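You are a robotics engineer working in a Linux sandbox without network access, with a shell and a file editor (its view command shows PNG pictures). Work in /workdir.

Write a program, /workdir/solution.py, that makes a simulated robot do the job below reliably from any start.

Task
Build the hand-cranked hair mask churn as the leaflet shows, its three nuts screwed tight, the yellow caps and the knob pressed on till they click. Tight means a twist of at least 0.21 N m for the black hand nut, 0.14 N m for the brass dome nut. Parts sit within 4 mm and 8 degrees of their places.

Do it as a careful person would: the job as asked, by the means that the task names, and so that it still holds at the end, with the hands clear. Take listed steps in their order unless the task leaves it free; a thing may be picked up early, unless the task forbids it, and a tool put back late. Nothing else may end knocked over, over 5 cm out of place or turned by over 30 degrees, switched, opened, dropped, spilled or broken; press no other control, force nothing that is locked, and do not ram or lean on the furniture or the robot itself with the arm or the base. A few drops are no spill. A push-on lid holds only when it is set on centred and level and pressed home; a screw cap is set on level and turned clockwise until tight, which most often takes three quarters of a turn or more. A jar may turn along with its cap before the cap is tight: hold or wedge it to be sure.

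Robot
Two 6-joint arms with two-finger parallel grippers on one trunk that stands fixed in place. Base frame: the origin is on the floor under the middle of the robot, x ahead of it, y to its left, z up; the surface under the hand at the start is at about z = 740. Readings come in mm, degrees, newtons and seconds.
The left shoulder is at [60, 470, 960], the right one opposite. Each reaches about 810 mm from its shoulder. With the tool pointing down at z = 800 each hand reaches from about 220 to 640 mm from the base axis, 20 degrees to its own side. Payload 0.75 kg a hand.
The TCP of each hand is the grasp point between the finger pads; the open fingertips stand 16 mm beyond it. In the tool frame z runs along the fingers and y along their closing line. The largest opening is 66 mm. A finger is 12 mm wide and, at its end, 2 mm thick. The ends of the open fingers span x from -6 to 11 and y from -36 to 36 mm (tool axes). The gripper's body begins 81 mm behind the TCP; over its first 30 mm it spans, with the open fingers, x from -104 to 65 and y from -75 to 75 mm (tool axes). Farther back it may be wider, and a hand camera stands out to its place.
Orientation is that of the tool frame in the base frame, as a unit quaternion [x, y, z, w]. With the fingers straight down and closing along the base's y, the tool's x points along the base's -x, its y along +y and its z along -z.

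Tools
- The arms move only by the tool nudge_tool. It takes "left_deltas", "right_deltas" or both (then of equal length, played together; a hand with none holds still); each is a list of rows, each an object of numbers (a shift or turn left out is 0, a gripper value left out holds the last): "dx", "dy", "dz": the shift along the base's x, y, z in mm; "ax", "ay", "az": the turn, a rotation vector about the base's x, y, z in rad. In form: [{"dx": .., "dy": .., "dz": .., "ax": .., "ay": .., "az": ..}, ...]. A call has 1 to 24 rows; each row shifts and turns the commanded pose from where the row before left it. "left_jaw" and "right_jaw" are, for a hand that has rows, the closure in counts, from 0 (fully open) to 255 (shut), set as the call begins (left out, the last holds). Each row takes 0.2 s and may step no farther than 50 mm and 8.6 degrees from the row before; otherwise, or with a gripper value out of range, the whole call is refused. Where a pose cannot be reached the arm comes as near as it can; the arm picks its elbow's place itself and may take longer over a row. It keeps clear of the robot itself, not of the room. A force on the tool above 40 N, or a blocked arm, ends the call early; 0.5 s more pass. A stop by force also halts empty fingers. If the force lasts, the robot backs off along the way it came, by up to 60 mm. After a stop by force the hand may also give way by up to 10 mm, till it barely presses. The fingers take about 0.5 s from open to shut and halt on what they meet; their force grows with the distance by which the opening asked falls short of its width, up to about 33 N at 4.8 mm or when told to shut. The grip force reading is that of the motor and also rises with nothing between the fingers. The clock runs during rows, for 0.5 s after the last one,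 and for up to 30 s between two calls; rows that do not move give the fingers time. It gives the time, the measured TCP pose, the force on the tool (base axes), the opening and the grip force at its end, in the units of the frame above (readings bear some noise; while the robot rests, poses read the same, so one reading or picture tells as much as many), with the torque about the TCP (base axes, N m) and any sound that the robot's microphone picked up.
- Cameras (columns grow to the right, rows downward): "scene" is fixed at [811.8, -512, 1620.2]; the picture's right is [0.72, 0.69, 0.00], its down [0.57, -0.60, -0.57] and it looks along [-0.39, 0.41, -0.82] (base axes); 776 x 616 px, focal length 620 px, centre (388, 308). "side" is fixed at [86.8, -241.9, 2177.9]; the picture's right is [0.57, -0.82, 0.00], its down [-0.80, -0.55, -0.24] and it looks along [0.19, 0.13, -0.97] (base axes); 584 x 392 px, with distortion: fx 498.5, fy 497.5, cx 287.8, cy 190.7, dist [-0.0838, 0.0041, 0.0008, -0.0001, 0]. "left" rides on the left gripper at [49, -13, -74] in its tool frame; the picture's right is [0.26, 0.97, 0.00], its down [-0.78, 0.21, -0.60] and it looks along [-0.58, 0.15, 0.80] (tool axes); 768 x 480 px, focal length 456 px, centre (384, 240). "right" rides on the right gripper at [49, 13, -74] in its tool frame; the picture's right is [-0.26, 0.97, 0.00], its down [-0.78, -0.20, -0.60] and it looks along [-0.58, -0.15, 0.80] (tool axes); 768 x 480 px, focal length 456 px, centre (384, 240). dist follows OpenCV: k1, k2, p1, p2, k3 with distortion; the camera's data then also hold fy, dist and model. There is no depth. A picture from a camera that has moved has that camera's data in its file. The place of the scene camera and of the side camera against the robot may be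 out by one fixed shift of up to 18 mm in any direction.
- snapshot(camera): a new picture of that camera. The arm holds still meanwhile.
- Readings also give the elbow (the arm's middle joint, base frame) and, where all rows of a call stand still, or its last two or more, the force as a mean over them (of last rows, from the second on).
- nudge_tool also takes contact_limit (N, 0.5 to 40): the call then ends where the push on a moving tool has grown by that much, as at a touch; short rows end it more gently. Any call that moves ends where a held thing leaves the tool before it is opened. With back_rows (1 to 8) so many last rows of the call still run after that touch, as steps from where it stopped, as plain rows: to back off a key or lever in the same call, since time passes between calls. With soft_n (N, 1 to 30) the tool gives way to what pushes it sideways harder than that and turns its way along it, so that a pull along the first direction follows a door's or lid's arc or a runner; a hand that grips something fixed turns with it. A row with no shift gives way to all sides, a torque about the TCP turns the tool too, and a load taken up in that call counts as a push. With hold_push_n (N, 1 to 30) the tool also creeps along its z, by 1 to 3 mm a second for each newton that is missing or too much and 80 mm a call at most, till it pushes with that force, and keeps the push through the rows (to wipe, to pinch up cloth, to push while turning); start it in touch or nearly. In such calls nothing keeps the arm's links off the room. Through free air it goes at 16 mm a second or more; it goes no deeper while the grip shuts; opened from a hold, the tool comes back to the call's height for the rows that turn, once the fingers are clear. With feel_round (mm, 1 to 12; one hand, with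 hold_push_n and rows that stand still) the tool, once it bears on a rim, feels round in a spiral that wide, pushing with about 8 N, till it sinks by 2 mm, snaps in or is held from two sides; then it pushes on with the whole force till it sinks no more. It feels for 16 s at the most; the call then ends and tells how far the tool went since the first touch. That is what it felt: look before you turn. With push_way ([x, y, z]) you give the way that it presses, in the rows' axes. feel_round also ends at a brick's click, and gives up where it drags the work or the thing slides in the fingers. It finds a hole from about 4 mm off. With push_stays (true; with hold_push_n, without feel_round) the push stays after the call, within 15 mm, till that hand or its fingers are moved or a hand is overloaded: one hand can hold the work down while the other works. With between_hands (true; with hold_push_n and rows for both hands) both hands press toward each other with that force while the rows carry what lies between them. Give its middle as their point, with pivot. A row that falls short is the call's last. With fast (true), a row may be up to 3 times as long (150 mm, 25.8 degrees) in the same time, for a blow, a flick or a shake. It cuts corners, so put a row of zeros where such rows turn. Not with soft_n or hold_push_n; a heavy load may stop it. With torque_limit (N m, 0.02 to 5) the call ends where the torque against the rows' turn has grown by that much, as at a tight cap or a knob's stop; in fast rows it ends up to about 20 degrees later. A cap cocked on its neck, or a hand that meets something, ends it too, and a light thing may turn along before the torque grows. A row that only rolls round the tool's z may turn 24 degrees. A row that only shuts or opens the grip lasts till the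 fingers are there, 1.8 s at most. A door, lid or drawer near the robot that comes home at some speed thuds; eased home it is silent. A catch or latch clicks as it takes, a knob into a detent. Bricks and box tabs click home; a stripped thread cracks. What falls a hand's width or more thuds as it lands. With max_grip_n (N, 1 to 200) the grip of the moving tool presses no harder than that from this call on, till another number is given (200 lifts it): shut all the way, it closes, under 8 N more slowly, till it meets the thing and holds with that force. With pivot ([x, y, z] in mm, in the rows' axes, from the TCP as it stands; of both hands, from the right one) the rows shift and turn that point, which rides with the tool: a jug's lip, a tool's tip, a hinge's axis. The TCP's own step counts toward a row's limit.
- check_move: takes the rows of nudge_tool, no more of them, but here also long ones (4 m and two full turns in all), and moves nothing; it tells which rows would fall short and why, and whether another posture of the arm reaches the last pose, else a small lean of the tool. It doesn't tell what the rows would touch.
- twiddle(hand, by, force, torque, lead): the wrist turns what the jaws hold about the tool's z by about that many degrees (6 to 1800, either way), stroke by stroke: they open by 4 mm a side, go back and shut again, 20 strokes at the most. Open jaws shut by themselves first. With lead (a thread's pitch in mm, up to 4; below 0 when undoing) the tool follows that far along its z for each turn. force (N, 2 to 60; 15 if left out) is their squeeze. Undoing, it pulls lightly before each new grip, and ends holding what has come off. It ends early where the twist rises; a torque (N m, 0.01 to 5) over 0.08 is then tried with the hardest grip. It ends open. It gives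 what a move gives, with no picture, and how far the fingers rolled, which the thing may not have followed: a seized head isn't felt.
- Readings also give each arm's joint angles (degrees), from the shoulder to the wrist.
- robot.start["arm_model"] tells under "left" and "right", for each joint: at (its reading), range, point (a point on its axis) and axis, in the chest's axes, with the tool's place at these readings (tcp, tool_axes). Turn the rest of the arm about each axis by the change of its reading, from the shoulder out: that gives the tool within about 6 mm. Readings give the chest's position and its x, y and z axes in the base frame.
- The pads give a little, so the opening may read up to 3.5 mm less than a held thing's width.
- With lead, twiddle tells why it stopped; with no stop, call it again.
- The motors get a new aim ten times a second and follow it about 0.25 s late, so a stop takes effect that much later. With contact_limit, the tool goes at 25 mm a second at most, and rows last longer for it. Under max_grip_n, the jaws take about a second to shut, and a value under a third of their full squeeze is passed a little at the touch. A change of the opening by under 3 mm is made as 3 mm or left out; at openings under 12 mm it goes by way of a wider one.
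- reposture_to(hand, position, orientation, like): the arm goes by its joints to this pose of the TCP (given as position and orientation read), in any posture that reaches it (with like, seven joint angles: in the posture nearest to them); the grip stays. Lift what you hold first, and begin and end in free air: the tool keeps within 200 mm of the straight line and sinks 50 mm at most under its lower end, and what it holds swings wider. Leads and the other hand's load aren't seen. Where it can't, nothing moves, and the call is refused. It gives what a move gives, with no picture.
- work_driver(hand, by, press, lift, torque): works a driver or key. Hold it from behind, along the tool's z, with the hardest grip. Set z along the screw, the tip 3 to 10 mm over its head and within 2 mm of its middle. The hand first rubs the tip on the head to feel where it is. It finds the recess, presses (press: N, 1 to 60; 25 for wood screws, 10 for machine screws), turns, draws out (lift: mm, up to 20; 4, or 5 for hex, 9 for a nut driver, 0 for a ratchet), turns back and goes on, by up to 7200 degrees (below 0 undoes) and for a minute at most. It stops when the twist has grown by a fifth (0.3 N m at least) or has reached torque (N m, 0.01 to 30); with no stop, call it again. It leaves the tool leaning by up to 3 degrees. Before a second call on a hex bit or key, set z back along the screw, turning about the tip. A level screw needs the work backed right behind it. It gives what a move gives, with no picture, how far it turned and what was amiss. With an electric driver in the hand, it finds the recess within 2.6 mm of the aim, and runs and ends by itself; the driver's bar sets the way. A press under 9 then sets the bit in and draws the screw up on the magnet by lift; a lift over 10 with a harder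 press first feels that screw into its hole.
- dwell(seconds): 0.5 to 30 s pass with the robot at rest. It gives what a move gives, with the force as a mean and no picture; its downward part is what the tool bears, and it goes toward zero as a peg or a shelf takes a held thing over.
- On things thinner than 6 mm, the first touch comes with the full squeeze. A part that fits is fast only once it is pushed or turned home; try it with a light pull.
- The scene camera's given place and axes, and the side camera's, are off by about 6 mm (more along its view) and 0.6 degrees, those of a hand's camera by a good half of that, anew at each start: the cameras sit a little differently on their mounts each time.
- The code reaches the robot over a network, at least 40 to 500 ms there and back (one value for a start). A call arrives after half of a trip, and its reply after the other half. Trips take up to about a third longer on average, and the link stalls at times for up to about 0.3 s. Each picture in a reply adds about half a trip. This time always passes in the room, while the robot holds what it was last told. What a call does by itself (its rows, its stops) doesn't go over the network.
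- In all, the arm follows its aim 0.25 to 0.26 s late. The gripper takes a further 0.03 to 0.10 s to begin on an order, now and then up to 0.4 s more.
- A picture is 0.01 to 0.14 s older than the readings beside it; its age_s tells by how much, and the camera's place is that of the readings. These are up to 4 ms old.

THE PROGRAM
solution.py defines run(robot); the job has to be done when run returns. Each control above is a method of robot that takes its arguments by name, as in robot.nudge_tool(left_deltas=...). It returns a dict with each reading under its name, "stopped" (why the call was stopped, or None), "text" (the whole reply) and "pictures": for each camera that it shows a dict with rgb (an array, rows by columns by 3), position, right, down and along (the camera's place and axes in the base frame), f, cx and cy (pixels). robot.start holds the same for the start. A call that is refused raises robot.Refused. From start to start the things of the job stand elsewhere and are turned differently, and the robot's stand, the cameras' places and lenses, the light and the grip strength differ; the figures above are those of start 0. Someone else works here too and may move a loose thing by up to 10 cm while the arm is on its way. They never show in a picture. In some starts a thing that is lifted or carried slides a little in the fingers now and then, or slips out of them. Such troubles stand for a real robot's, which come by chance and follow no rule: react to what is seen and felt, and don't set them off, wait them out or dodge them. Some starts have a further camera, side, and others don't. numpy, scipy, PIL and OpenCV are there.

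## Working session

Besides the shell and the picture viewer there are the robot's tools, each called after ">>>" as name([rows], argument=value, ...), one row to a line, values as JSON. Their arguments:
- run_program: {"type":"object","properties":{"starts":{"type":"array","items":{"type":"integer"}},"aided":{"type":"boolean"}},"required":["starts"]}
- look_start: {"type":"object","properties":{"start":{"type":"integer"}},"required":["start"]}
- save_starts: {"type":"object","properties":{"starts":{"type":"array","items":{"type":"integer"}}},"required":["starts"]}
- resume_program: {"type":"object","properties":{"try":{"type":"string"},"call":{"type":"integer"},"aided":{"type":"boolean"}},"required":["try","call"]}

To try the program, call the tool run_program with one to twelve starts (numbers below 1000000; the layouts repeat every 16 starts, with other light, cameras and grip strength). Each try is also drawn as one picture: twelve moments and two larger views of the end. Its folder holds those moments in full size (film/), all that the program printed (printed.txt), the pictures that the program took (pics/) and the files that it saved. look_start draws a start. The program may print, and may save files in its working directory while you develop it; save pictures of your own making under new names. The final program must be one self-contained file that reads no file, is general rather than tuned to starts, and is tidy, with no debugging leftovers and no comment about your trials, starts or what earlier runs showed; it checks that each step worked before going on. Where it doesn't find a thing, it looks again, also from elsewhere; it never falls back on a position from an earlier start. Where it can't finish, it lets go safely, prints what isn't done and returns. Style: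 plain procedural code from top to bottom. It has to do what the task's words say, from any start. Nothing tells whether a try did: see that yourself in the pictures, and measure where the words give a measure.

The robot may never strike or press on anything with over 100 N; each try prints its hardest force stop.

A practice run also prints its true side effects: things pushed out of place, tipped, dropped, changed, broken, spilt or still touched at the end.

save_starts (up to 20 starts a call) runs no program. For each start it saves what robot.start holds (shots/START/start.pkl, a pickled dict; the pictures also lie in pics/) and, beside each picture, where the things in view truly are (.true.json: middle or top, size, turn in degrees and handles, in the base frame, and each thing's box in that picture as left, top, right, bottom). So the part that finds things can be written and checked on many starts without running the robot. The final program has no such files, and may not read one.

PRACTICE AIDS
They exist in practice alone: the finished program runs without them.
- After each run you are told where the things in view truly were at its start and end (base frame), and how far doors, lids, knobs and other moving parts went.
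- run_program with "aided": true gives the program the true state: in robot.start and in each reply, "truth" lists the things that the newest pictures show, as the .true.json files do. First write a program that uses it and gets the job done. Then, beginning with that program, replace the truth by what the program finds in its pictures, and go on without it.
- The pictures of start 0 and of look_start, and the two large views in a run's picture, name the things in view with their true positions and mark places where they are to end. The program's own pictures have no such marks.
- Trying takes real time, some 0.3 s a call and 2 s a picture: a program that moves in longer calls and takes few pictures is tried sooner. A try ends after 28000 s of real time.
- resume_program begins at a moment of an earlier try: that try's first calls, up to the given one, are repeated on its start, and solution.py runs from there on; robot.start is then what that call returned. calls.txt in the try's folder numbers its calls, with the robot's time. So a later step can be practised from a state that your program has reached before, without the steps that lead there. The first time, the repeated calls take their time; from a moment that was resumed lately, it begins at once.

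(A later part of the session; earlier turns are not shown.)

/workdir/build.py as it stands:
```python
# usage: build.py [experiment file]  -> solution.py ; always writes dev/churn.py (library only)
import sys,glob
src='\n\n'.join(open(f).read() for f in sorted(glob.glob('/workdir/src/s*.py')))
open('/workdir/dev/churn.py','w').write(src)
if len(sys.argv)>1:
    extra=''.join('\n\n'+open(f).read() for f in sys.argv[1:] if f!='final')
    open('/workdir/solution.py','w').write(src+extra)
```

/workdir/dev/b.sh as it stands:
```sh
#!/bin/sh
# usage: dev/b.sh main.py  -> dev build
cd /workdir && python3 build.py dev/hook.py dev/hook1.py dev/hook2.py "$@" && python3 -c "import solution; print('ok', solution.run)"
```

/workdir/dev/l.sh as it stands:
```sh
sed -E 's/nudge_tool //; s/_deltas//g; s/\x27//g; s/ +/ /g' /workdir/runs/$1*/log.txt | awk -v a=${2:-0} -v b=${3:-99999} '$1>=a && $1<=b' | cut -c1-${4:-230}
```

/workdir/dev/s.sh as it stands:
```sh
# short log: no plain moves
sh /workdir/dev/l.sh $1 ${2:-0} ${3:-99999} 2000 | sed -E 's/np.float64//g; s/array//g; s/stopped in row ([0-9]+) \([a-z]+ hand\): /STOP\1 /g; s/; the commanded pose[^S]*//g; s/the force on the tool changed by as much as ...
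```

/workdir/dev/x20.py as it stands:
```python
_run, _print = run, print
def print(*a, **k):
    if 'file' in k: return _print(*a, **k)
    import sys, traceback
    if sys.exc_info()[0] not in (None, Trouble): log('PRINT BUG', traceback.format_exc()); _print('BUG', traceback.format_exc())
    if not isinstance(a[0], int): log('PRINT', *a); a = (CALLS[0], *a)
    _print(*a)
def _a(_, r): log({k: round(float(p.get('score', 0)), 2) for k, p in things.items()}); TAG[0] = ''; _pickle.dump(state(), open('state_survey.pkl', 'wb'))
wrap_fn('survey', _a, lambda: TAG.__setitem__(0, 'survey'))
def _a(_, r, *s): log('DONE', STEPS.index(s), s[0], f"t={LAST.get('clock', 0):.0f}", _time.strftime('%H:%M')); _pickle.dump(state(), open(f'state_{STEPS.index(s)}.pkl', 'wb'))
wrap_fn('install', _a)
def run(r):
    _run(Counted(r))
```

```bash
cd /workdir; export OMP_NUM_THREADS=1; grep -n "wrap_fn\|def wrap_fn" dev/hook*.py | cut -c1-170; sh dev/b.sh dev/x20.py && rm -rf dev/src_048 && cp -r src dev/src_048
```

```text
dev/hook1.py:1:def wrap_fn(name, after, before=lambda *a, **k: None):
dev/hook1.py:8:wrap_fn('fit', _a)
dev/hook1.py:10:wrap_fn('check_part', _a, lambda views, key, spread, *_, **__: things[key]['T'])
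dev/hook1.py:12:wrap_fn('check_grip', _a, lambda view: arms[view['hand']]['grip'])
dev/hook1.py:14:wrap_fn('check_churn', _a, lambda view, again=False: things['base']['T'])
dev/hook1.py:16:wrap_fn('plan_step', _a)
dev/hook1.py:19:wrap_fn('lower', _a)
dev/hook1.py:21:wrap_fn('hover', _a)
dev/hook2.py:2:wrap_fn('verify', _a)
dev/hook2.py:5:wrap_fn('aim', _a)
dev/hook2.py:7:wrap_fn('roll', _a, lambda hand, to, **k: arms[hand]['q'])
dev/hook2.py:10:wrap_fn('bear', _a)
dev/hook2.py:12:wrap_fn('shift_to', _a)
dev/hook2.py:14:wrap_fn('watch', _a, lambda hand: things['base']['T'])
dev/hook2.py:16:wrap_fn('slide_base', _a, lambda goal: things['base']['T'])
dev/hook2.py:18:wrap_fn('search', _a)
dev/hook2.py:21:wrap_fn('rub', _a)
dev/hook2.py:24:wrap_fn('wrong_way_round', _a)
dev/hook2.py:26:wrap_fn('sink', _a)
ok <function run at 0x7fa797e20860>
```

>>> run_program(starts=[67,70])

```text
start 67: the program ran to its end; ended at 2846 s after 1250 calls; force stops 0; side effects: none; picture: runs/051_start67/film.png
truly, at the start (base frame, mm): churn base middle [566.0, 24.0, 808.0], turned 115.0 degrees; enamel pot middle [600.0, 232.0, 783.0], turned -90.0 degrees; pivot bar middle [650.0, 381.0, 768.0], turned 118.0 degrees; wire paddle middle [462.0, 207.0, 800.0], turned 33.0 degrees; black sleeve middle [458.0, 360.0, 789.0], turned -90.0 degrees; brass bush middle [338.0, 192.0, 748.0], turned 150.0 degrees; small gear middle [618.0, -414.0, 746.0], turned 62.0 degrees; wire paddle middle [567.0, 339.0, 800.0], turned -25.0 degrees; black sleeve middle [393.0, 360.0, 789.0], turned -90.0 degrees; brass bush middle [533.0, 403.0, 755.0], turned -167.0 degrees; small gear middle [449.0, -267.0, 754.0], turned -80.0 degrees; green bridge middle [403.0, 10.0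, 791.0], turned -90.0 degrees; steel collar middle [380.0, -141.0, 752.0], turned -11.0 degrees; big gear middle [632.0, -226.0, 770.0], turned -132.0 degrees; crank arm middle [444.0, -191.0, 761.0], turned 78.0 degrees; yellow shaft cap middle [520.0, -385.0, 755.0], turned -46.0 degrees
truly, at the end (base frame, mm): churn base middle [505.0, -229.0, 808.0], turned 90.0 degrees; enamel pot middle [505.0, -254.0, 801.0], turned -105.0 degrees; pivot bar middle [504.0, -255.0, 790.0], turned 88.0 degrees; wire paddle middle [504.0, -275.0, 834.0], turned -2.0 degrees; black sleeve middle [504.0, -124.0, 807.0], turned -105.0 degrees; brass bush middle [504.0, -275.0, 856.0], turned -114.0 degrees; small gear middle [504.0, -235.0, 870.0], turned -176.0 degrees; wire paddle middle [504.0, -235.0, 834.0], turned -81.0 degrees; black sleeve middle [504.0, -334.0, 807.0], turned -121.0 degrees; brass bush middle [504.0, -235.0, 856.0], turned 173.0 degrees; small gear middle [504.0, -275.0, 870.0], turned -96.0 degrees; green bridge middle [504.0, -230.0, 883.0], turned 90.0 degrees; steel collar middle [504.0, -185.0, 860.0], turned -42.0 degrees; big gear middle [504.0, -185.0, 886.0], turned -89.0 degrees; crank arm middle [524.0, -184.0, 911.0], turned 1.0 degrees; yellow shaft cap middle [504.0, -275.0, 883.0], turned -95.0 degrees
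653 Trouble: the collar is not where it was.
672 found collar 0.68 [ 430.2 -122.   751.3] tilt 0 was [ 382.1 -142.   751.9]
1250 The churn is built.

start 70: the program ran to its end; ended at 2662 s after 1202 calls; force stops 0; side effects: none; picture: runs/051_start70/film.png
truly, at the start (base frame, mm): churn base middle [493.0, 10.0, 808.0], turned -90.0 degrees; enamel pot middle [550.0, 232.0, 783.0], turned -90.0 degrees; pivot bar middle [568.0, 378.0, 768.0], turned -75.0 degrees; wire paddle middle [416.0, 174.0, 800.0], turned 15.0 degrees; black sleeve middle [408.0, 360.0, 789.0], turned -90.0 degrees; brass bush middle [317.0, 216.0, 755.0], turned -157.0 degrees; small gear middle [322.0, -425.0, 746.0], turned 100.0 degrees; wire paddle middle [362.0, 497.0, 753.0], turned -7.0 degrees; black sleeve middle [343.0, 360.0, 789.0], turned -90.0 degrees; brass bush middle [444.0, 429.0, 748.0], turned 156.0 degrees; small gear middle [466.0, -363.0, 754.0], turned -5.0 degrees; green bridge middle [353.0, 10.0, 791.0], turned -90.0 degrees; steel collar middle [470.0, -180.0, 752.0], turned -90.0 degrees; big gear middle [558.0, -180.0, 770.0], turned 121.0 degrees; crank arm middle [392.0, -214.0, 761.0], turned 73.0 degrees; yellow shaft cap middle [541.0, -281.0, 755.0], turned -133.0 degrees
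truly, at the end (base frame, mm): churn base middle [446.0, -68.0, 808.0], turned -90.0 degrees; enamel pot middle [446.0, -45.0, 801.0], turned -135.0 degrees; pivot bar middle [445.0, -44.0, 790.0], turned -91.0 degrees; wire paddle middle [445.0, -64.0, 834.0], turned -91.0 degrees; black sleeve middle [445.0, -174.0, 807.0], turned -150.0 degrees; brass bush middle [445.0, -24.0, 856.0], turned 139.0 degrees; small gear middle [445.0, -24.0, 870.0], turned -88.0 degrees; wire paddle middle [445.0, -24.0, 834.0], turned 2.0 degrees; black sleeve middle [446.0, 37.0, 807.0], turned -135.0 degrees; brass bush middle [445.0, -63.0, 856.0], turned 51.0 degrees; small gear middle [445.0, -64.0, 870.0], turned 2.0 degrees; green bridge middle [445.0, -68.0, 883.0], turned -90.0 degrees; steel collar middle [445.0, -113.0, 860.0], turned -104.0 degrees; big gear middle [445.0, -113.0, 886.0], turned 88.0 degrees; crank arm middle [425.0, -113.0, 911.0], turned 178.0 degrees; yellow shaft cap middle [445.0, -24.0, 883.0], turned -17.0 degrees
766 Trouble: the bush has slipped out of the left hand.
781 found bush 0.64 [318.3 215.6 755.5] tilt 1 was [320.  214.5 793.4]
1202 The churn is built.
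```

```bash
cd /workdir; for r in 051_start67 051_start70; do echo $r; grep -E "heard|torque_limit': 0.(3|22)" runs/$r/log.txt | cut -c1-190; grep -E "DONE|PRINT|slid" runs/$r/log.txt | cut -c1-120; done
```

```text
051_start67
534   nudge_tool {'right_deltas': 24, 'torque_limit': 0.3} t=1232 r p=[ 540.2 -185.6  878.1] F=[6.  3.9 5.4] w=28.8 g=32.8 stopped in row 6 (right hand): the torque grew by the amount asked;
646   nudge_tool {'left_deltas': 24, 'torque_limit': 0.3} t=1480 l p=[510.4 173.9 876.4] F=[ 5.5 -2.6  3.7] w=27.5 g=32.7 stopped in row 8 (left hand): the torque grew by the amount asked; t
937   nudge_tool {'right_deltas': 11} t=2114 r p=[510.5  58.  896. ] F=[-2.  -2.2 22.7] w=16.5 g=32.6  heard: snap
965   nudge_tool {'right_deltas': 11} t=2174 r p=[509.8  17.1 895.3] F=[ 5.8  5.8 25.9] w=16.7 g=32.8  heard: snap
1183   nudge_tool {'right_deltas': 24, 'torque_limit': 0.22} t=2684 r p=[ 507.1 -186.6  933. ] F=[3.3 3.3 3.7] w=22.2 g=32.9 stopped in row 6 (right hand): the torque grew by the amount aske
1242   nudge_tool {'right_deltas': 9} t=2829 r p=[ 545.  -193.5  929.6] F=[11.   6.5 20.2] w=20.7 g=32.5  heard: snap
75 slid [568.4  23.  747.9] [512.4  39.  747.9] [509.7  40.1 747.3] 618 618
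102 DONE 0 pot t=250 02:26
138 DONE 1 bar t=322 02:27
174 DONE 2 paddle t=416 02:30
241 DONE 3 paddle t=567 02:34
279 DONE 4 sleeve t=638 02:36
348 DONE 5 sleeve t=782 02:41
376 slid [510.4  40.9 748. ] [530.4 -79.1 748. ] [525.2 -78.9 747.6] 644 657
464 DONE 6 bridge t=1068 02:48
538 DONE 7 nut t=1237 02:54
569 slid [523.9 -81.3 749. ] [515.9  62.7 749. ] [513.4  68.2 747.7] 640 605
650 DONE 8 nut t=1484 03:04
653 PRINT Trouble: the collar is not where it was.
704 DONE 9 collar t=1622 03:07
737 DONE 10 bush t=1690 03:09
769 DONE 11 bush t=1752 03:11
804 DONE 12 gear t=1836 03:13
916 DONE 13 gear t=2067 03:28
944 DONE 14 cap t=2123 03:30
970 DONE 15 cap t=2179 03:32
1024 DONE 16 big gear t=2306 03:35
1073 DONE 17 crank t=2427 03:37
1105 slid [512.7  69.6 748.5] [ 508.7 -230.4  748.5] [ 507.  -230.9  748.4] 579 560
1186 DONE 18 dome nut t=2687 03:48
1249 DONE 19 knob t=2839 03:52
1250 PRINT The churn is built.
051_start70
573   nudge_tool {'left_deltas': 24, 'torque_limit': 0.3} t=1287 l p=[450.9 178.  877.7] F=[-2.8  1.6 -1.1] w=28.6 g=31.7 stopped in row 6 (left hand): the torque grew by the amount asked; t
689   nudge_tool {'right_deltas': 24, 'torque_limit': 0.3} t=1538 r p=[452.5 -99.8 877.7] F=[4.1 4.9 5.5] w=27.6 g=31.9 stopped in row 22 (right hand): the torque grew by the amount asked; t
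918   nudge_tool {'right_deltas': 10} t=2022 r p=[451.    8.7 897.3] F=[ 4.9  6.6 27.3] w=16.6 g=31.7  heard: snap
945   nudge_tool {'right_deltas': 11} t=2081 r p=[449.1  45.8 895.2] F=[ 6.7  9.1 30.1] w=16.8 g=31.9  heard: snap
1165   nudge_tool {'right_deltas': 24, 'torque_limit': 0.22} t=2572 r p=[ 445.9 -111.6  931.6] F=[-3.3 -2.5 -2.8] w=22.8 g=31.5 stopped in row 7 (right hand): the torque grew by the amount a
1192   nudge_tool {'right_deltas': 8} t=2642 r p=[ 394.2 -107.9  924.6] F=[-1.1  0.6 24.8] w=20.9 g=31.7  heard: snap
72 slid [494.    8.8 748. ] [462.  -31.2 748. ] [458.7 -27.7 748.6] 575 590
96 DONE 0 pot t=229 02:24
143 DONE 1 bar t=339 02:27
176 DONE 2 paddle t=413 02:29
228 DONE 3 paddle t=535 02:32
289 DONE 4 sleeve t=651 02:35
331 DONE 5 sleeve t=740 02:38
355 slid [458.9 -28.  748. ] [458.9  72.  748. ] [456.2  71.  747.7] 604 621
477 DONE 6 bridge t=1074 02:48
577 DONE 7 nut t=1291 02:56
605 slid [453.8  72.1 748.1] [457.8   8.1 748.1] [453.2   3.3 747.2] 552 608
693 DONE 8 nut t=1543 03:06
722 DONE 9 collar t=1597 03:08
757 DONE 10 bush t=1669 03:10
766 PRINT Trouble: the bush has slipped out of the left hand.
812 DONE 11 bush t=1787 03:12
843 DONE 12 gear t=1853 03:13
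896 DONE 13 gear t=1974 03:15
923 DONE 14 cap t=2028 03:17
950 DONE 15 cap t=2086 03:19
993 DONE 16 big gear t=2190 03:22
1022 DONE 17 crank t=2254 03:24
1058 slid [453.    3.  748.6] [453.  -69.  748.6] [446.9 -69.2 747.5] 596 555
1168 DONE 18 dome nut t=2574 03:36
1199 DONE 19 knob t=2650 03:38
1202 PRINT The churn is built.
```

View /workdir/runs/051_start67/film.png

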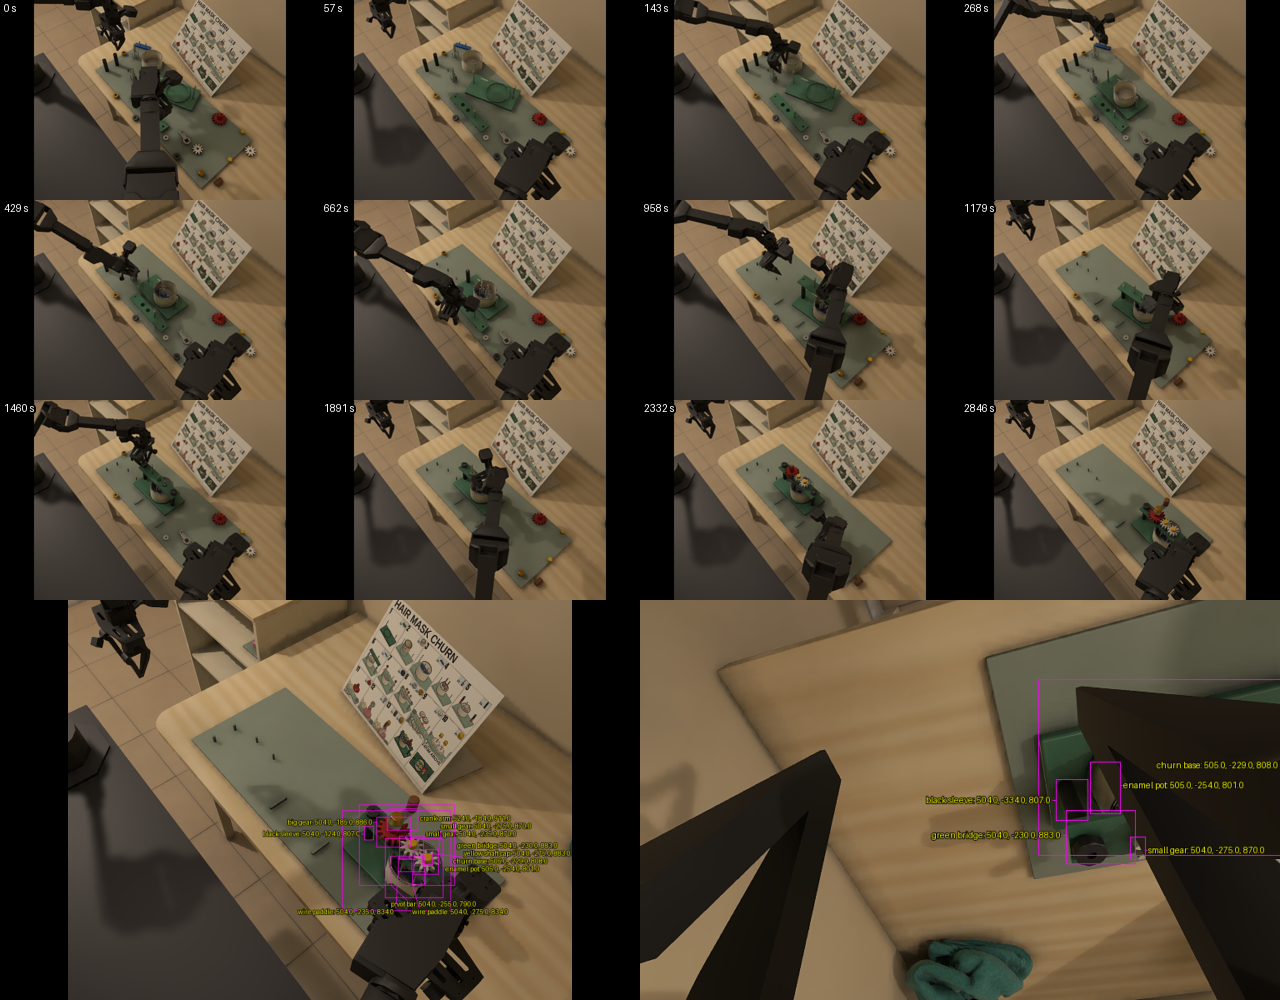

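View /workdir/runs/051_start70/film.png

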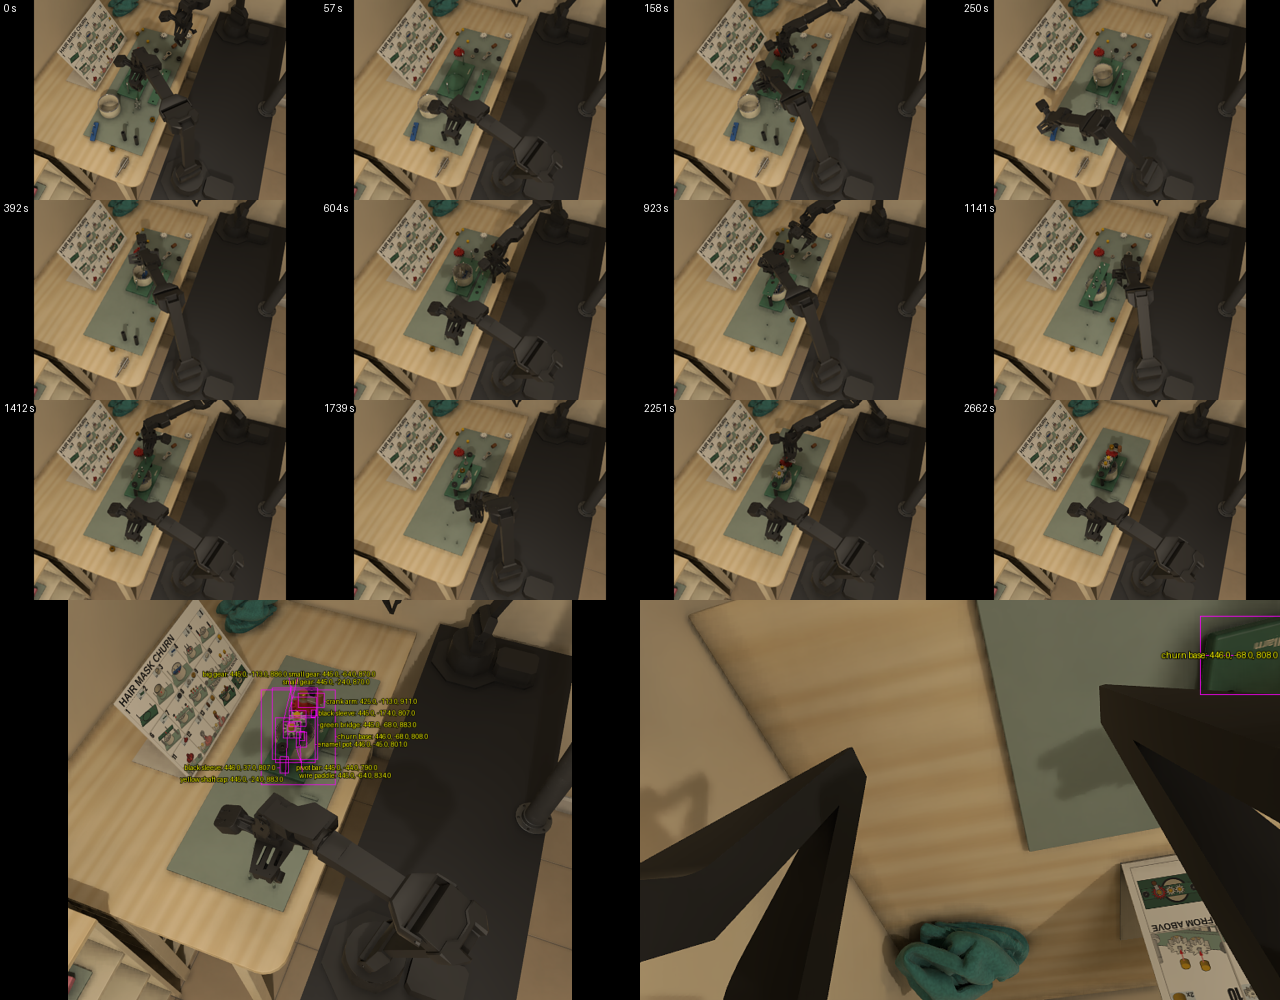

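```bash
cd /workdir; sh dev/s.sh 051_start67 770 920 170 | head -150; sed -n 18,32p src/sa*.py
```

```text
774 part gear True 0.87 [-0.9 0.3 -0.4] [ 0.1 0.2 -0.1] at [483.8 105.1 -7.1] tool [22.2 27. 41.9]
779 {right: 1, max_grip_n: 200, right_jaw: 255} t=1779 r p=[ 615.8 -412.3 759.4] F=[-4.7 -1.6 2.8] w=45.8 g=32.7 
784 grip True ((0.93), 168) [-0.8 0.2 0.2] [ 0.1 -0.1 0.6]
784 churn True ((0.65), 613) [-0.2 0.2 0.3] [0.1 0.1 0.1] z -0.3
784 part paddle True 0.58 [-0.1 0.1 0. ] [ 0.4 0.2 -1.5] at [ 4.9 -0.1 34. ] tool [-86.5 -7.2 166. ]
790 hover 29 [-0.3 0.3 30.5]
791 grip True ((0.89), 168) [-0. -0. 0.1] [-0. 0. -0.1]
791 churn True ((0.6), 402) [ 0.4 -0.4 -0.4] [-0. -0. -0.] z -0.7
791 aimed gear right [-0.1 -0.1 30.8] mine [ 5.6 0.3 152.8] yaw -89.8 tilt 0.3 | host mine [ 5.2 0.1 85.5] yaw 90.0 tilt 0.4 | cam [ 64.2 -63. 46.1]
793 lower 15 True [-0.1 -0.5 16.1] [1. 1.3 2.1]
793 lower 15 True [-0.1 -0.5 16.1] [1. 1.3 2.1]
793 lower 16 True [-0.1 -0.5 16.1] [1. 1.3 2.1]
795 lower 7 False [-0.8 -1.4 10.3] [-2.9 -5.4 7.1]
796 rub [0.6 1.1 5.5] [-1.8 -2.7 0.7]
796 lower 7 True [0.6 1.1 5.5] [-1.8 -2.7 0.7]
796 lower 7 True [0.6 1.1 5.5] [-1.8 -2.7 0.7]
796 lower 7 True [0.6 1.1 5.5] [-1.8 -2.7 0.7]
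798 lower 0.5 True [0.8 0.6 0.2] [1.3 1.5 2.6]
804 churn True ((0.67), 909) [ 0.1 0.2 -0.1] [-0. -0. -0.1] z -0.9
804 part gear True 0.9 [-0.5 -1. 1. ] [-0. 0. 0.1] at [ 6. -0.5 117. ] tool [30. 44.9 79.8]
804 part gear True 0.85 [ 0.2 -0.1 0. ] [ 0.2 -0.1 -0. ] at [ 5.1 0.2 116. ] tool [30.4 45.5 81. ]
804 verify gear 0.85 mine [ 5.1 0.2 122. ] yaw -90.0 tilt 0.2
804 DONE 12 gear t=1836 03:13
804 plan gear 2 [512.7 68.5] 4.8 [(right, (4.8), tilt, 35, ([512.9, 23.2, 863. ]))]
808 part gear 2 True 0.91 [ 0.1 -1.7 0.2] [-0. 0. -0.1] at [338.1 -62.5 2. ] tool [-28.2 10.2 45.4]
813 {right: 1, max_grip_n: 200, right_jaw: 255} t=1858 r p=[ 456.8 -273.5 770.4] F=[ 0.7 -0.7 3.1] w=45.8 g=32.9 
818 grip True ((0.9), 164) [-1.2 -0.2 0.7] [ 0.6 0.2 -0.1]
818 churn True ((0.69), 636) [ 0. -0.3 -0.1] [-0.1 0. -0.2] z -1.0
818 part paddle 2 True 0.66 [0.1 0.1 0. ] [-0.2 0.1 -1.3] at [44.9 0.1 34. ] tool [-65.7 -20.1 162.6]
820 hover 29 [ 0.1 0.1 26.1]
821 grip True ((0.91), 164) [-0. -0. 0.] [ 0.1 0. -0. ]
821 churn True ((0.68), 466) [-0.1 0.3 -0.1] [ 0. 0. -0.] z -1.1
821 aimed gear 2 right [-0.1 -0. 26.2] mine [ 44.7 0.3 148.2] yaw 178.7 tilt 0.3 | host mine [44.7 0.2 85.5] yaw 89.0 tilt 0.2 | cam [ 75. -41.5 51.5]
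823 lower 15 False [ 0.7 -1.1 20.4] [ 0.9 -2. 4.5]
824 rub [-0. 1.1 16.3] [1.9 1.6 0.3]
824 lower 15 True [-0. 1.1 16.3] [1.9 1.6 0.3]
824 lower 16 True [-0. 1.1 16.3] [1.9 1.6 0.3]
826 lower 7 False [ 0.7 -1.1 12.6] [ 2. -1. 7.5]
827 rub [ 0.4 -1.7 12.3] [4.6 1.4 6.9]
828 lower 7 False [ 0.4 -1.8 12.1] [-1.9 -2.8 7.4]
829 lower 7 False [ 0.4 -1.8 12.1] [-3.6 -3.7 7.2]
832 lower 7 False [ 6.8 -3.8 21.2] [ 2.4 2.4 10.8]
835 lower 7 False [ 4.2 -3.8 21.4] [ 3.5 3.5 10.4]
838 lower 7 False [ 4.7 -0.9 21.3] [-5.6 -5. 8.6]
842 lower 7 False [ 1.1 -1.4 11.8] [-0.5 -1.6 6.9]
846 lower 7 False [ 1.5 -2.1 12. ] [7.1 5.3 5.6]
850 lower 7 False [ 0.9 -2.3 12.3] [-2.2 -3.8 8.6]
854 lower 7 False [ 1.3 -2.2 11.3] [-3.7 -5.2 12.6]
858 grip True ((0.91), 162) [ 0.3 0. -1. ] [0. 2. 0.]
858 churn True ((0.65), 643) [0.5 0. 0.3] [-0. 0. 0.4] z -0.8
858 part paddle 2 True 0.55 [0. 0. 0.] [-0. 0.2 -0. ] at [44.8 0.1 34. ] tool [-66.6 -17. 160.8]
861 hover 29 [ 0.1 -0.3 28.6]
862 grip True ((0.89), 162) [-0. -0. 0.] [-0. 0. -0.1]
862 churn True ((0.7), 445) [-0.3 0.1 0.3] [0. 0. 0.1] z -0.5
862 aimed gear 2 right [ 0. -0.5 28.3] mine [ 44.5 1.2 150.3] yaw 179.0 tilt 0.6 | host mine [44.7 0.3 85.5] yaw 88.9 tilt 0.3 | cam [ 75.9 -41.4 48.3]
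864 lower 15 True [ 0.2 -0.1 15.2] [0.6 0.6 1.6]
864 lower 15 True [ 0.2 -0.1 15.2] [0.6 0.6 1.6]
864 lower 16 True [ 0.2 -0.1 15.2] [0.6 0.6 1.6]
866 lower 7 False [ 1. -1.3 11.2] [-0.4 -2.1 12.5]
867 rub [ 0.3 -0.5 10.9] [ 0.2 -2.3 9.5]
869 lower 7 False [ 0.7 -1.1 10.3] [-1.2 -4.9 12.2]
871 lower 7 False [ 1.2 -1.1 11.2] [-9. -9.6 6.5]
875 lower 7 False [ 1.1 -0.5 10.7] [-7.7 -6.5 5.1]
879 lower 7 False [ 1.5 -1.5 11.1] [-10.3 -11.5 11.5]
883 lower 7 False [ 2.2 -1.8 10.5] [-1.3 -4. 14.8]
887 lower 7 False [ 2.1 -1.9 11.5] [-4.7 -6.1 11.9]
891 lower 7 False [ 2.3 -1.9 11.7] [-5.4 -5.9 10.6]
895 lower 7 False [ 1.8 -2.4 11.9] [ -9.1 -10.3 4.1]
898 lower 7 False [ 1.6 -1.8 12.8] [-3.2 -3.4 4.7]
901 grip True ((0.91), 162) [ 0.3 -0. -0.4] [0.2 2.9 0. ]
901 churn True ((0.66), 609) [0.9 1. 0.1] [ 0. -0.2 -0.4] z -0.4
901 part paddle 2 True 0.57 [-0.6 0.3 -0. ] [ 0.3 0. -1.6] at [44.6 -0.5 34. ] tool [-67.4 -20.4 160.2]
903 hover 29 [ 0.6 0.1 27.9]
904 grip True ((0.91), 162) [-0. 0. 0.] [-0.1 -0. -0.1]
904 churn True ((0.64), 413) [-0.5 -0. -0.2] [-0. -0. -0.] z -0.6
904 aimed gear 2 right [ 0.6 -0.4 28.1] mine [ 43.2 0.5 150.1] yaw 177.2 tilt 0.7 | host mine [44.7 -0.3 85.5] yaw 87.4 tilt 0.3 | cam [ 77.1 -44.5 42.4]
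906 lower 15 False [ 2.6 -2.7 20.7] [-0.9 -2.5 6.5]
907 rub [-0.5 1.8 12.4] [-4.6 -4.8 0.3]
907 lower 15 True [-0.5 1.8 12.4] [-4.6 -4.8 0.3]
907 lower 16 True [-0.5 1.8 12.4] [-4.6 -4.8 0.3]
909 lower 7 False [ 0.9 -0.4 11.5] [-2.3 -3.4 7.9]
910 rub [-0.6 -0.8 6.6] [0.9 0.9 1.3]
910 lower 7 True [-0.6 -0.8 6.6] [0.9 0.9 1.3]
910 lower 7 True [-0.6 -0.8 6.6] [0.9 0.9 1.3]
910 lower 7 True [-0.6 -0.8 6.6] [0.9 0.9 1.3]
911 lower 0.5 True [-0.1 -0.4 0.5] [-5.1 -4.9 4.2]
916 churn True ((0.67), 781) [-0.2 -0.3 0.5] [-0.1 0.1 -0. ] z -0.1
916 part gear 2 True 0.92 [ 0.2 -0. 0.6] [0.1 0.1 0.6] at [ 45. 0.2 116.6] tool [-24. 5.4 48.2]
916 part gear 2 True 0.89 [0.4 0.5 0. ] [ 0.2 -0. 0. ] at [ 44.5 0.4 116. ] tool [-24.5 5.6 48.8]
916 verify gear 2 0.89 mine [ 44.5 0.4 122. ] yaw 178.1 tilt 0.2
916 DONE 13 gear t=2067 03:28
916 plan cap [513. 69.2] 3.5 [(right, (3.5), tilt, 40, ([513. , 64.4, 876.9]))]
TIGHT, THREAD, SWING = {'nut': .3, 'dome nut': .22}, 7, 150 * DEG
# The light grip with which nuts are run down, and the twist at which they count as snug.
RUNNING = {'nut': (12, .12), 'dome nut': (19, .1)}


def nearest_built(name, seat):
    return min((key for key in built() if things[key]['name'] == name), key=lambda key: norm((things[key]['seat'] - seat)[:3, 3]))


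def goal_on(host, seat):
    """Where a seat is, going by where the part is that carries it."""
    return things[host]['T'] @ inverse(things[host]['seat']) @ seat


def plan_step(name, seat, rise):
```

```bash
cd /workdir; ls runs/051_start67 runs/051_start67/film | head -70 | tr '\n' ' '; echo; for r in 040_start56 041_start58 043_start59 043_start62 046_start63 044_start63 047_start64 051_start67 051_start70; do echo == $r; n=$(grep -n "DONE 17" runs/$r/log.txt | cut -d: -f1); [ -n "$n" ] && tail -n +$((n-12)) runs/$r/log.txt | grep -E "verify|aimed|shift|part crank" | cut -c1-200; done
```

```text
runs/051_start67: calls.txt film film.png log.txt looks.pkl moves.pkl pics printed.txt solution.py state_0.pkl state_1.pkl state_10.pkl state_11.pkl state_12.pkl state_13.pkl state_14.pkl state_15.pkl state_16.pkl state_17.pkl state_18.pkl state_19.pkl state_2.pkl state_3.pkl state_4.pkl state_5.pkl state_6.pkl state_7.pkl state_8.pkl state_9.pkl state_survey.pkl v0049.jpg v0055.jpg v0072.jpg v0075.jpg v0080.jpg v0090.jpg v0095.jpg v0102.jpg v0106.jpg v0116.jpg v0120.jpg v0123.jpg v0138.jpg v0142.jpg v0150.jpg v0158.jpg v0161.jpg v0164.jpg v0174.jpg v0177.jpg v0187.jpg v0193.jpg v0204.jpg v0209.jpg v0223.jpg v0230.jpg v0241.jpg v0246.jpg v0255.jpg v0261.jpg v0279.jpg v0282.jpg v0291.jpg v0302.jpg v0310.jpg v0319.jpg v0324.jpg v0326.jpg v0348.jpg 
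== 040_start56
939 part crank True 0.79 [ 0.6 -1.   1.2] [ 0.1 -0.4  0.3] at [-46.   -0.5 152.6] tool [ 9.6  9.9 68.7]
939 part crank True 0.76 [ 0.6 -0.9  0.7] [-0.  -0.5 -0. ] at [-45.9  -0.5 152.1] tool [ 9.4 10.2 69.1]
939 verify crank 0.76 mine [-46.1  20.1 162.5] yaw 90.4 tilt 7.5
957 aimed dome nut right [-0.4  0.5 17.2] mine [-44.7   0.6 187.7] yaw -60.1 tilt 0.3 | host  | cam [-17.3  47.3  93.8]
1011 part crank True 0.82 [ 0.3 -0.9  0. ] [-0.4  0.7 -0.2] at [-45.9  -0.3 150.6] tool [-15.9   5.4  54.4]
1011 verify dome nut 0.96 mine [-45.   -0.  170.5] yaw 154.7 tilt 0.0
1043 part crank True 0.66 [0.  0.1 0.1] [ 0.4  0.7 -0.4] at [-44.9  -0.  150.7] tool [78.7 38.8 47.2]
1050 aimed knob right [ 0.7  0.5 22.4] mine [-45.2  47.7 196.2] yaw 59.6 tilt 2.1 | host mine [-44.9  19.6 162.9] yaw 89.8 tilt 2.4 | cam [-88.  -37.5  37.7]
1059 shifted [0.4 0.5 2. ]
1065 part crank True 0.79 [ 0.5 -0.9  0.1] [ 0.7  0.8 -3.8] at [-45.9  -0.4 150.8] tool [12.8 70.1 44.6]
1065 verify knob 0.75 mine [-44.4  44.8 174.5] yaw 60.1 tilt 0.7
== 041_start58
882 part crank True 0.8 [-0.3 -0.6  0.5] [0.3 0.2 0.2] at [-45.6   0.4 152. ] tool [46.4 14.6 58.1]
882 part crank True 0.79 [ 0.1 -0.5  0.1] [ 0.3 -0.  -0.1] at [-45.5   0.  151.6] tool [46.5 14.8 58.6]
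882 verify crank 0.79 mine [-45.4  20.5 162.2] yaw 89.7 tilt 7.0
937 aimed dome nut right [-0.3 -0.  18.7] mine [-45.4   0.1 189.2] yaw -0.2 tilt 0.6 | host  | cam [-22.7  45.7  95.2]
1012 part crank True 0.77 [ 0.1 -0.5 -0.2] [0.1 1.  0.8] at [-45.5  -0.1 150.5] tool [-14.1  -1.2  53.6]
1012 verify dome nut 0.95 mine [-45.   -0.1 170.5] yaw -150.6 tilt 0.0
1026 part crank True 0.53 [ 0.2 -0.4  0.9] [-0.3 -1.1  0.2] at [-45.4  -0.2 151.5] tool [97.1 16.6 45.1]
1031 aimed knob right [-0.3 -0.5 25.8] mine [-46.2  48.6 199. ] yaw -89.1 tilt 4.2 | host mine [-45.6  19.7 163.2] yaw 90.7 tilt 4.1 | cam [79.  59.9 38.4]
1037 shifted [-0.5 -0.8 -5.9]
1043 part crank True 0.79 [ 0.3 -0.4  0.5] [-0.6 -0.3  1.4] at [-45.4  -0.3 151.1] tool [ 63.9 -21.4  52.5]
1043 verify knob 0.94 mine [-45.7  46.1 175.4] yaw -88.2 tilt 2.0
== 043_start59
941 part crank True 0.8 [0.1 0.7 0.3] [0.4 0.2 0.1] at [-44.3   0.  151.8] tool [57.4 15.4 53.2]
941 part crank True 0.8 [0.2 0.7 0.2] [0.5 0.1 0. ] at [-44.3  -0.  151.7] tool [57.4 15.4 53.3]
941 verify crank 0.8 mine [-44.3  20.4 162.3] yaw 89.8 tilt 6.9
993 aimed dome nut right [ 0.1  0.7 15.5] mine [-44.3   0.2 186. ] yaw -59.7 tilt 0.5 | host  | cam [-24.4  40.9  94.8]
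1054 part crank True 0.81 [ 0.  -0.3 -0.2] [-0.   1.8 -1. ] at [-45.3  -0.  150.4] tool [-20.2   4.5  56.7]
1054 verify dome nut 0.98 mine [-45.   -0.  170.5] yaw 146.9 tilt 0.0
1078 part crank True 0.58 [ 0.5 -0.1 -0.5] [-1.2  1.1 -0.7] at [-45.1  -0.5 150.2] tool [ 25.4 -38.8  50.8]
1083 aimed knob right [-0.2 -0.6 25.2] mine [-43.1  46.3 198.8] yaw -92.0 tilt 2.3 | host mine [-44.2  19.  162.5] yaw 88.1 tilt 2.3 | cam [77.1 53.9 41.5]
1089 shifted [ 0.3  0.5 -1.7]
1094 part crank True 0.79 [ 0.5 -0.3  0.7] [-0.  0.  2.] at [-45.3  -0.5 151.3] tool [ 64.5 -25.9  49.9]
1094 verify knob 0.95 mine [-44.4  45.4 175.3] yaw -91.3 tilt 1.9
== 043_start62
872 part crank True 0.82 [ 0.8 -1.6 -1.3] [0.5 0.1 0.3] at [-46.6  -0.8 150.1] tool [57.6 13.2 66.4]
872 part crank True 0.8 [ 0.3 -1.7 -0.8] [0.5 0.4 0.2] at [-46.7  -0.2 150.6] tool [57.5 12.9 65.6]
872 verify crank 0.8 mine [-47.6  20.2 161.3] yaw 92.2 tilt 6.7
929 aimed dome nut right [-0.6  0.4 15.6] mine [-45.5   0.4 186.1] yaw -0.1 tilt 0.3 | host  | cam [-11.5  41.2  85.7]
1004 part crank True 0.79 [ 0.9 -0.9 -0.1] [-0.1  0.7 -0.3] at [-45.9  -0.8 150.5] tool [-19.8   9.1  64.8]
1004 verify dome nut 0.88 mine [-45.   -0.1 170.5] yaw -143.3 tilt 0.0
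1044 part crank True 0.67 [ 0.9 -1.4  0.3] [-1.6  0.6 -0.9] at [-46.4  -0.8 151. ] tool [ 28.8 -45.1  59.7]
1052 aimed knob right [ 0.  -0.  24.6] mine [-45.9  46.1 198.7] yaw -88.9 tilt 2.9 | host mine [-46.4  18.7 163.2] yaw 91.0 tilt 2.8 | cam [67.7 57.4 35.1]
1059 shifted [ 0.2 -0.9  0.7]
1063 part crank True 0.77 [ 0.6 -0.4  0.7] [ 0.1 -0.4  0.4] at [-45.4  -0.6 151.3] tool [ 66.3 -36.3  58.9]
1063 verify knob 0.94 mine [-45.3  45.4 175.2] yaw -90.4 tilt 1.8
== 046_start63
== 044_start63
1001 part crank True 0.76 [-0.6 -0.2  0.5] [ 0.3  0.1 -0.5] at [-45.2   0.7 152. ] tool [49.7  3.8 53.2]
1001 part crank True 0.76 [-0.2 -0.2  0.2] [ 0.3 -0.  -0. ] at [-45.2   0.3 151.7] tool [49.9  3.8 53.6]
1001 verify crank 0.76 mine [-45.1  20.8 162.3] yaw 89.5 tilt 7.0
1054 aimed dome nut right [-0.1 -0.  19. ] mine [-45.    0.1 189.5] yaw -60.0 tilt 0.3 | host  | cam [-28.2  47.5  97.9]
1113 part crank True 0.72 [ 0.6 -0.1 -0.1] [-0.2  1.2 12.9] at [-45.1  -0.5 150.5] tool [-8.9  4.  48.3]
1113 verify dome nut 0.95 mine [-45.   -0.  170.5] yaw 149.6 tilt 0.0
1133 part crank True 0.53 [0.2 0.2 0.1] [-0.5  1.6  0.2] at [-44.8  -0.2 150.7] tool [90.   9.3 46. ]
1137 aimed knob right [ 0.1 -0.6 21.8] mine [-54.3  44.5 196.5] yaw 57.6 tilt 1.2 | host mine [-49.   18.7 163.3] yaw 102.6 tilt 1.3 | cam [-95.7  -4.9  55.1]
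1147 shifted [ 0.3 -0.8  0.7]
1153 part crank True 0.67 [0.1 1.1 0.5] [  1.8  -0.1 -16.8] at [-43.9  -0.1 151.1] tool [45.1 42.3 63.4]
1153 verify knob 0.89 mine [-42.8  46.2 175.5] yaw 44.6 tilt 2.0
== 047_start64
1007 part crank True 0.79 [ 0.5 -0.  -0.2] [0.4 0.2 0.3] at [-45.1  -0.4 151.3] tool [46.5 11.6 52.6]
1007 part crank True 0.79 [ 0.4 -0.1 -0.1] [0.4 0.3 0.1] at [-45.1  -0.3 151.4] tool [46.5 11.5 52.4]
1007 verify crank 0.79 mine [-45.5  20.2 162. ] yaw 90.7 tilt 6.8
1071 aimed dome nut right [ 0.1 -0.3 15.9] mine [-45.1  -0.3 186.4] yaw -60.2 tilt 0.2 | host  | cam [-25.7  46.5 100.9]
1138 part crank True 0.82 [ 0.6 -0.4 -0. ] [-0.5  1.  -0.3] at [-45.4  -0.5 150.6] tool [-10.7   1.2  47.4]
1138 verify dome nut 0.95 mine [-45.   -0.  170.5] yaw 143.6 tilt 0.0
1163 part crank True 0.58 [ 0.2 -0.1 -0.3] [ 0.2  1.5 -0.4] at [-45.1  -0.1 150.3] tool [ 24.3 -57.3  41.3]
1171 aimed knob right [-0.4  0.1 24.4] mine [-44.9  46.  198.5] yaw 179.9 tilt 1.4 | host mine [-45.2  19.2 162.8] yaw 90.0 tilt 1.5 | cam [81.  60.4 41.3]
1180 shifted [ 0.7 -0.6 -1. ]
1186 part crank True 0.75 [0.1 0.5 0.3] [-0.3 -0.   2.8] at [-44.5  -0.1 150.9] tool [ 57.4 -20.1  44. ]
1186 verify knob 0.96 mine [-45.   46.6 175.5] yaw 179.3 tilt 2.1
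== 051_start67
1073 part crank True 0.77 [-1.3  0.2 -0. ] [-0.3  0.5 -0.3] at [-45.2  -1.2 151.4] tool [-23.9  13.8  53.3]
1073 part crank True 0.77 [-1.2  0.1 -0.1] [-0.5  0.5  0. ] at [-45.1  -1.1 151.4] tool [-23.9  13.7  53.4]
1073 verify crank 0.77 mine [-45.3  19.5 161.8] yaw 90.1 tilt 7.5
1123 aimed dome nut right [-0.6  0.1 18.1] mine [-44.6  -0.4 188.6] yaw 149.9 tilt 0.3 | host  | cam [ 10.5 -47.   91.4]
1186 part crank True 0.71 [-0.8  0.5 -0.2] [-0.4 -0.8 -0.2] at [-45.5  -0.8 150.4] tool [14.4 -4.8 61.2]
1186 verify dome nut 0.92 mine [-45.    0.  170.5] yaw 1.8 tilt 0.0
1233 part crank True 0.56 [ 0.  -0.2 -0.3] [-0.9 -1.2 -1.5] at [-44.8   0.1 150.3] tool [55.7 39.6 60.7]
1237 aimed knob right [ 0.8  0.2 23.8] mine [-45.1  46.6 197.7] yaw 163.6 tilt 2.1 | host mine [-44.5  19.5 162.7] yaw 88.4 tilt 2.0 | cam [-18.  -86.9  49.3]
1245 shifted [-0.2  0.8 -0.6]
1249 part crank True 0.8 [-0.   0.8  0.6] [0.2 0.6 2. ] at [-45.8   0.  151.2] tool [ 9.4  2.6 53.6]
1249 verify knob 0.85 mine [-46.1  46.  175. ] yaw 164.8 tilt 0.6
== 051_start70
1022 part crank True 0.86 [-0.   1.3 -0.1] [ 0.6 -0.1  0.2] at [-43.7   0.1 151.4] tool [36.7  5.8 73.5]
1022 part crank True 0.86 [-0.1  1.2  0. ] [ 0.8 -0.1  0.1] at [-43.8   0.2 151.5] tool [36.7  5.6 73.4]
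1022 verify crank 0.86 mine [-43.6  20.7 162. ] yaw 89.1 tilt 7.1
1103 aimed dome nut right [ 0.2 -0.8 17.1] mine [-45.7   0.4 187.6] yaw -135.0 tilt 0.1 | host  | cam [-28.9  41.7  94.9]
1168 part crank True 0.83 [ 0.3  0.6 -0.1] [-0.4  0.4 -0.1] at [-44.4  -0.3 150.5] tool [ 0.1  4.8 66.1]
1168 verify dome nut 0.92 mine [-45.    0.  170.5] yaw 74.3 tilt 0.0
1182 part crank True 0.64 [ 1.  -1.5  0.1] [-0.7  1.   0.1] at [-46.5  -1.  150.7] tool [ 19.2 -49.5  44. ]
1187 aimed knob right [ 0.1  0.4 27.9] mine [-44.8  45.7 202. ] yaw -90.7 tilt 2.0 | host mine [-46.1  18.5 163.1] yaw 89.1 tilt 2.1 | cam [73.6 60.6 36.3]
1194 shifted [-0.8  0.7  1.1]
1199 part crank True 0.76 [ 0.2 -0.7  0.7] [-0.1 -0.3  1. ] at [-45.7  -0.2 151.3] tool [ 56.4 -27.   51.8]
1199 verify knob 0.95 mine [-44.4  46.2 175.5] yaw -90.0 tilt 1.9
```

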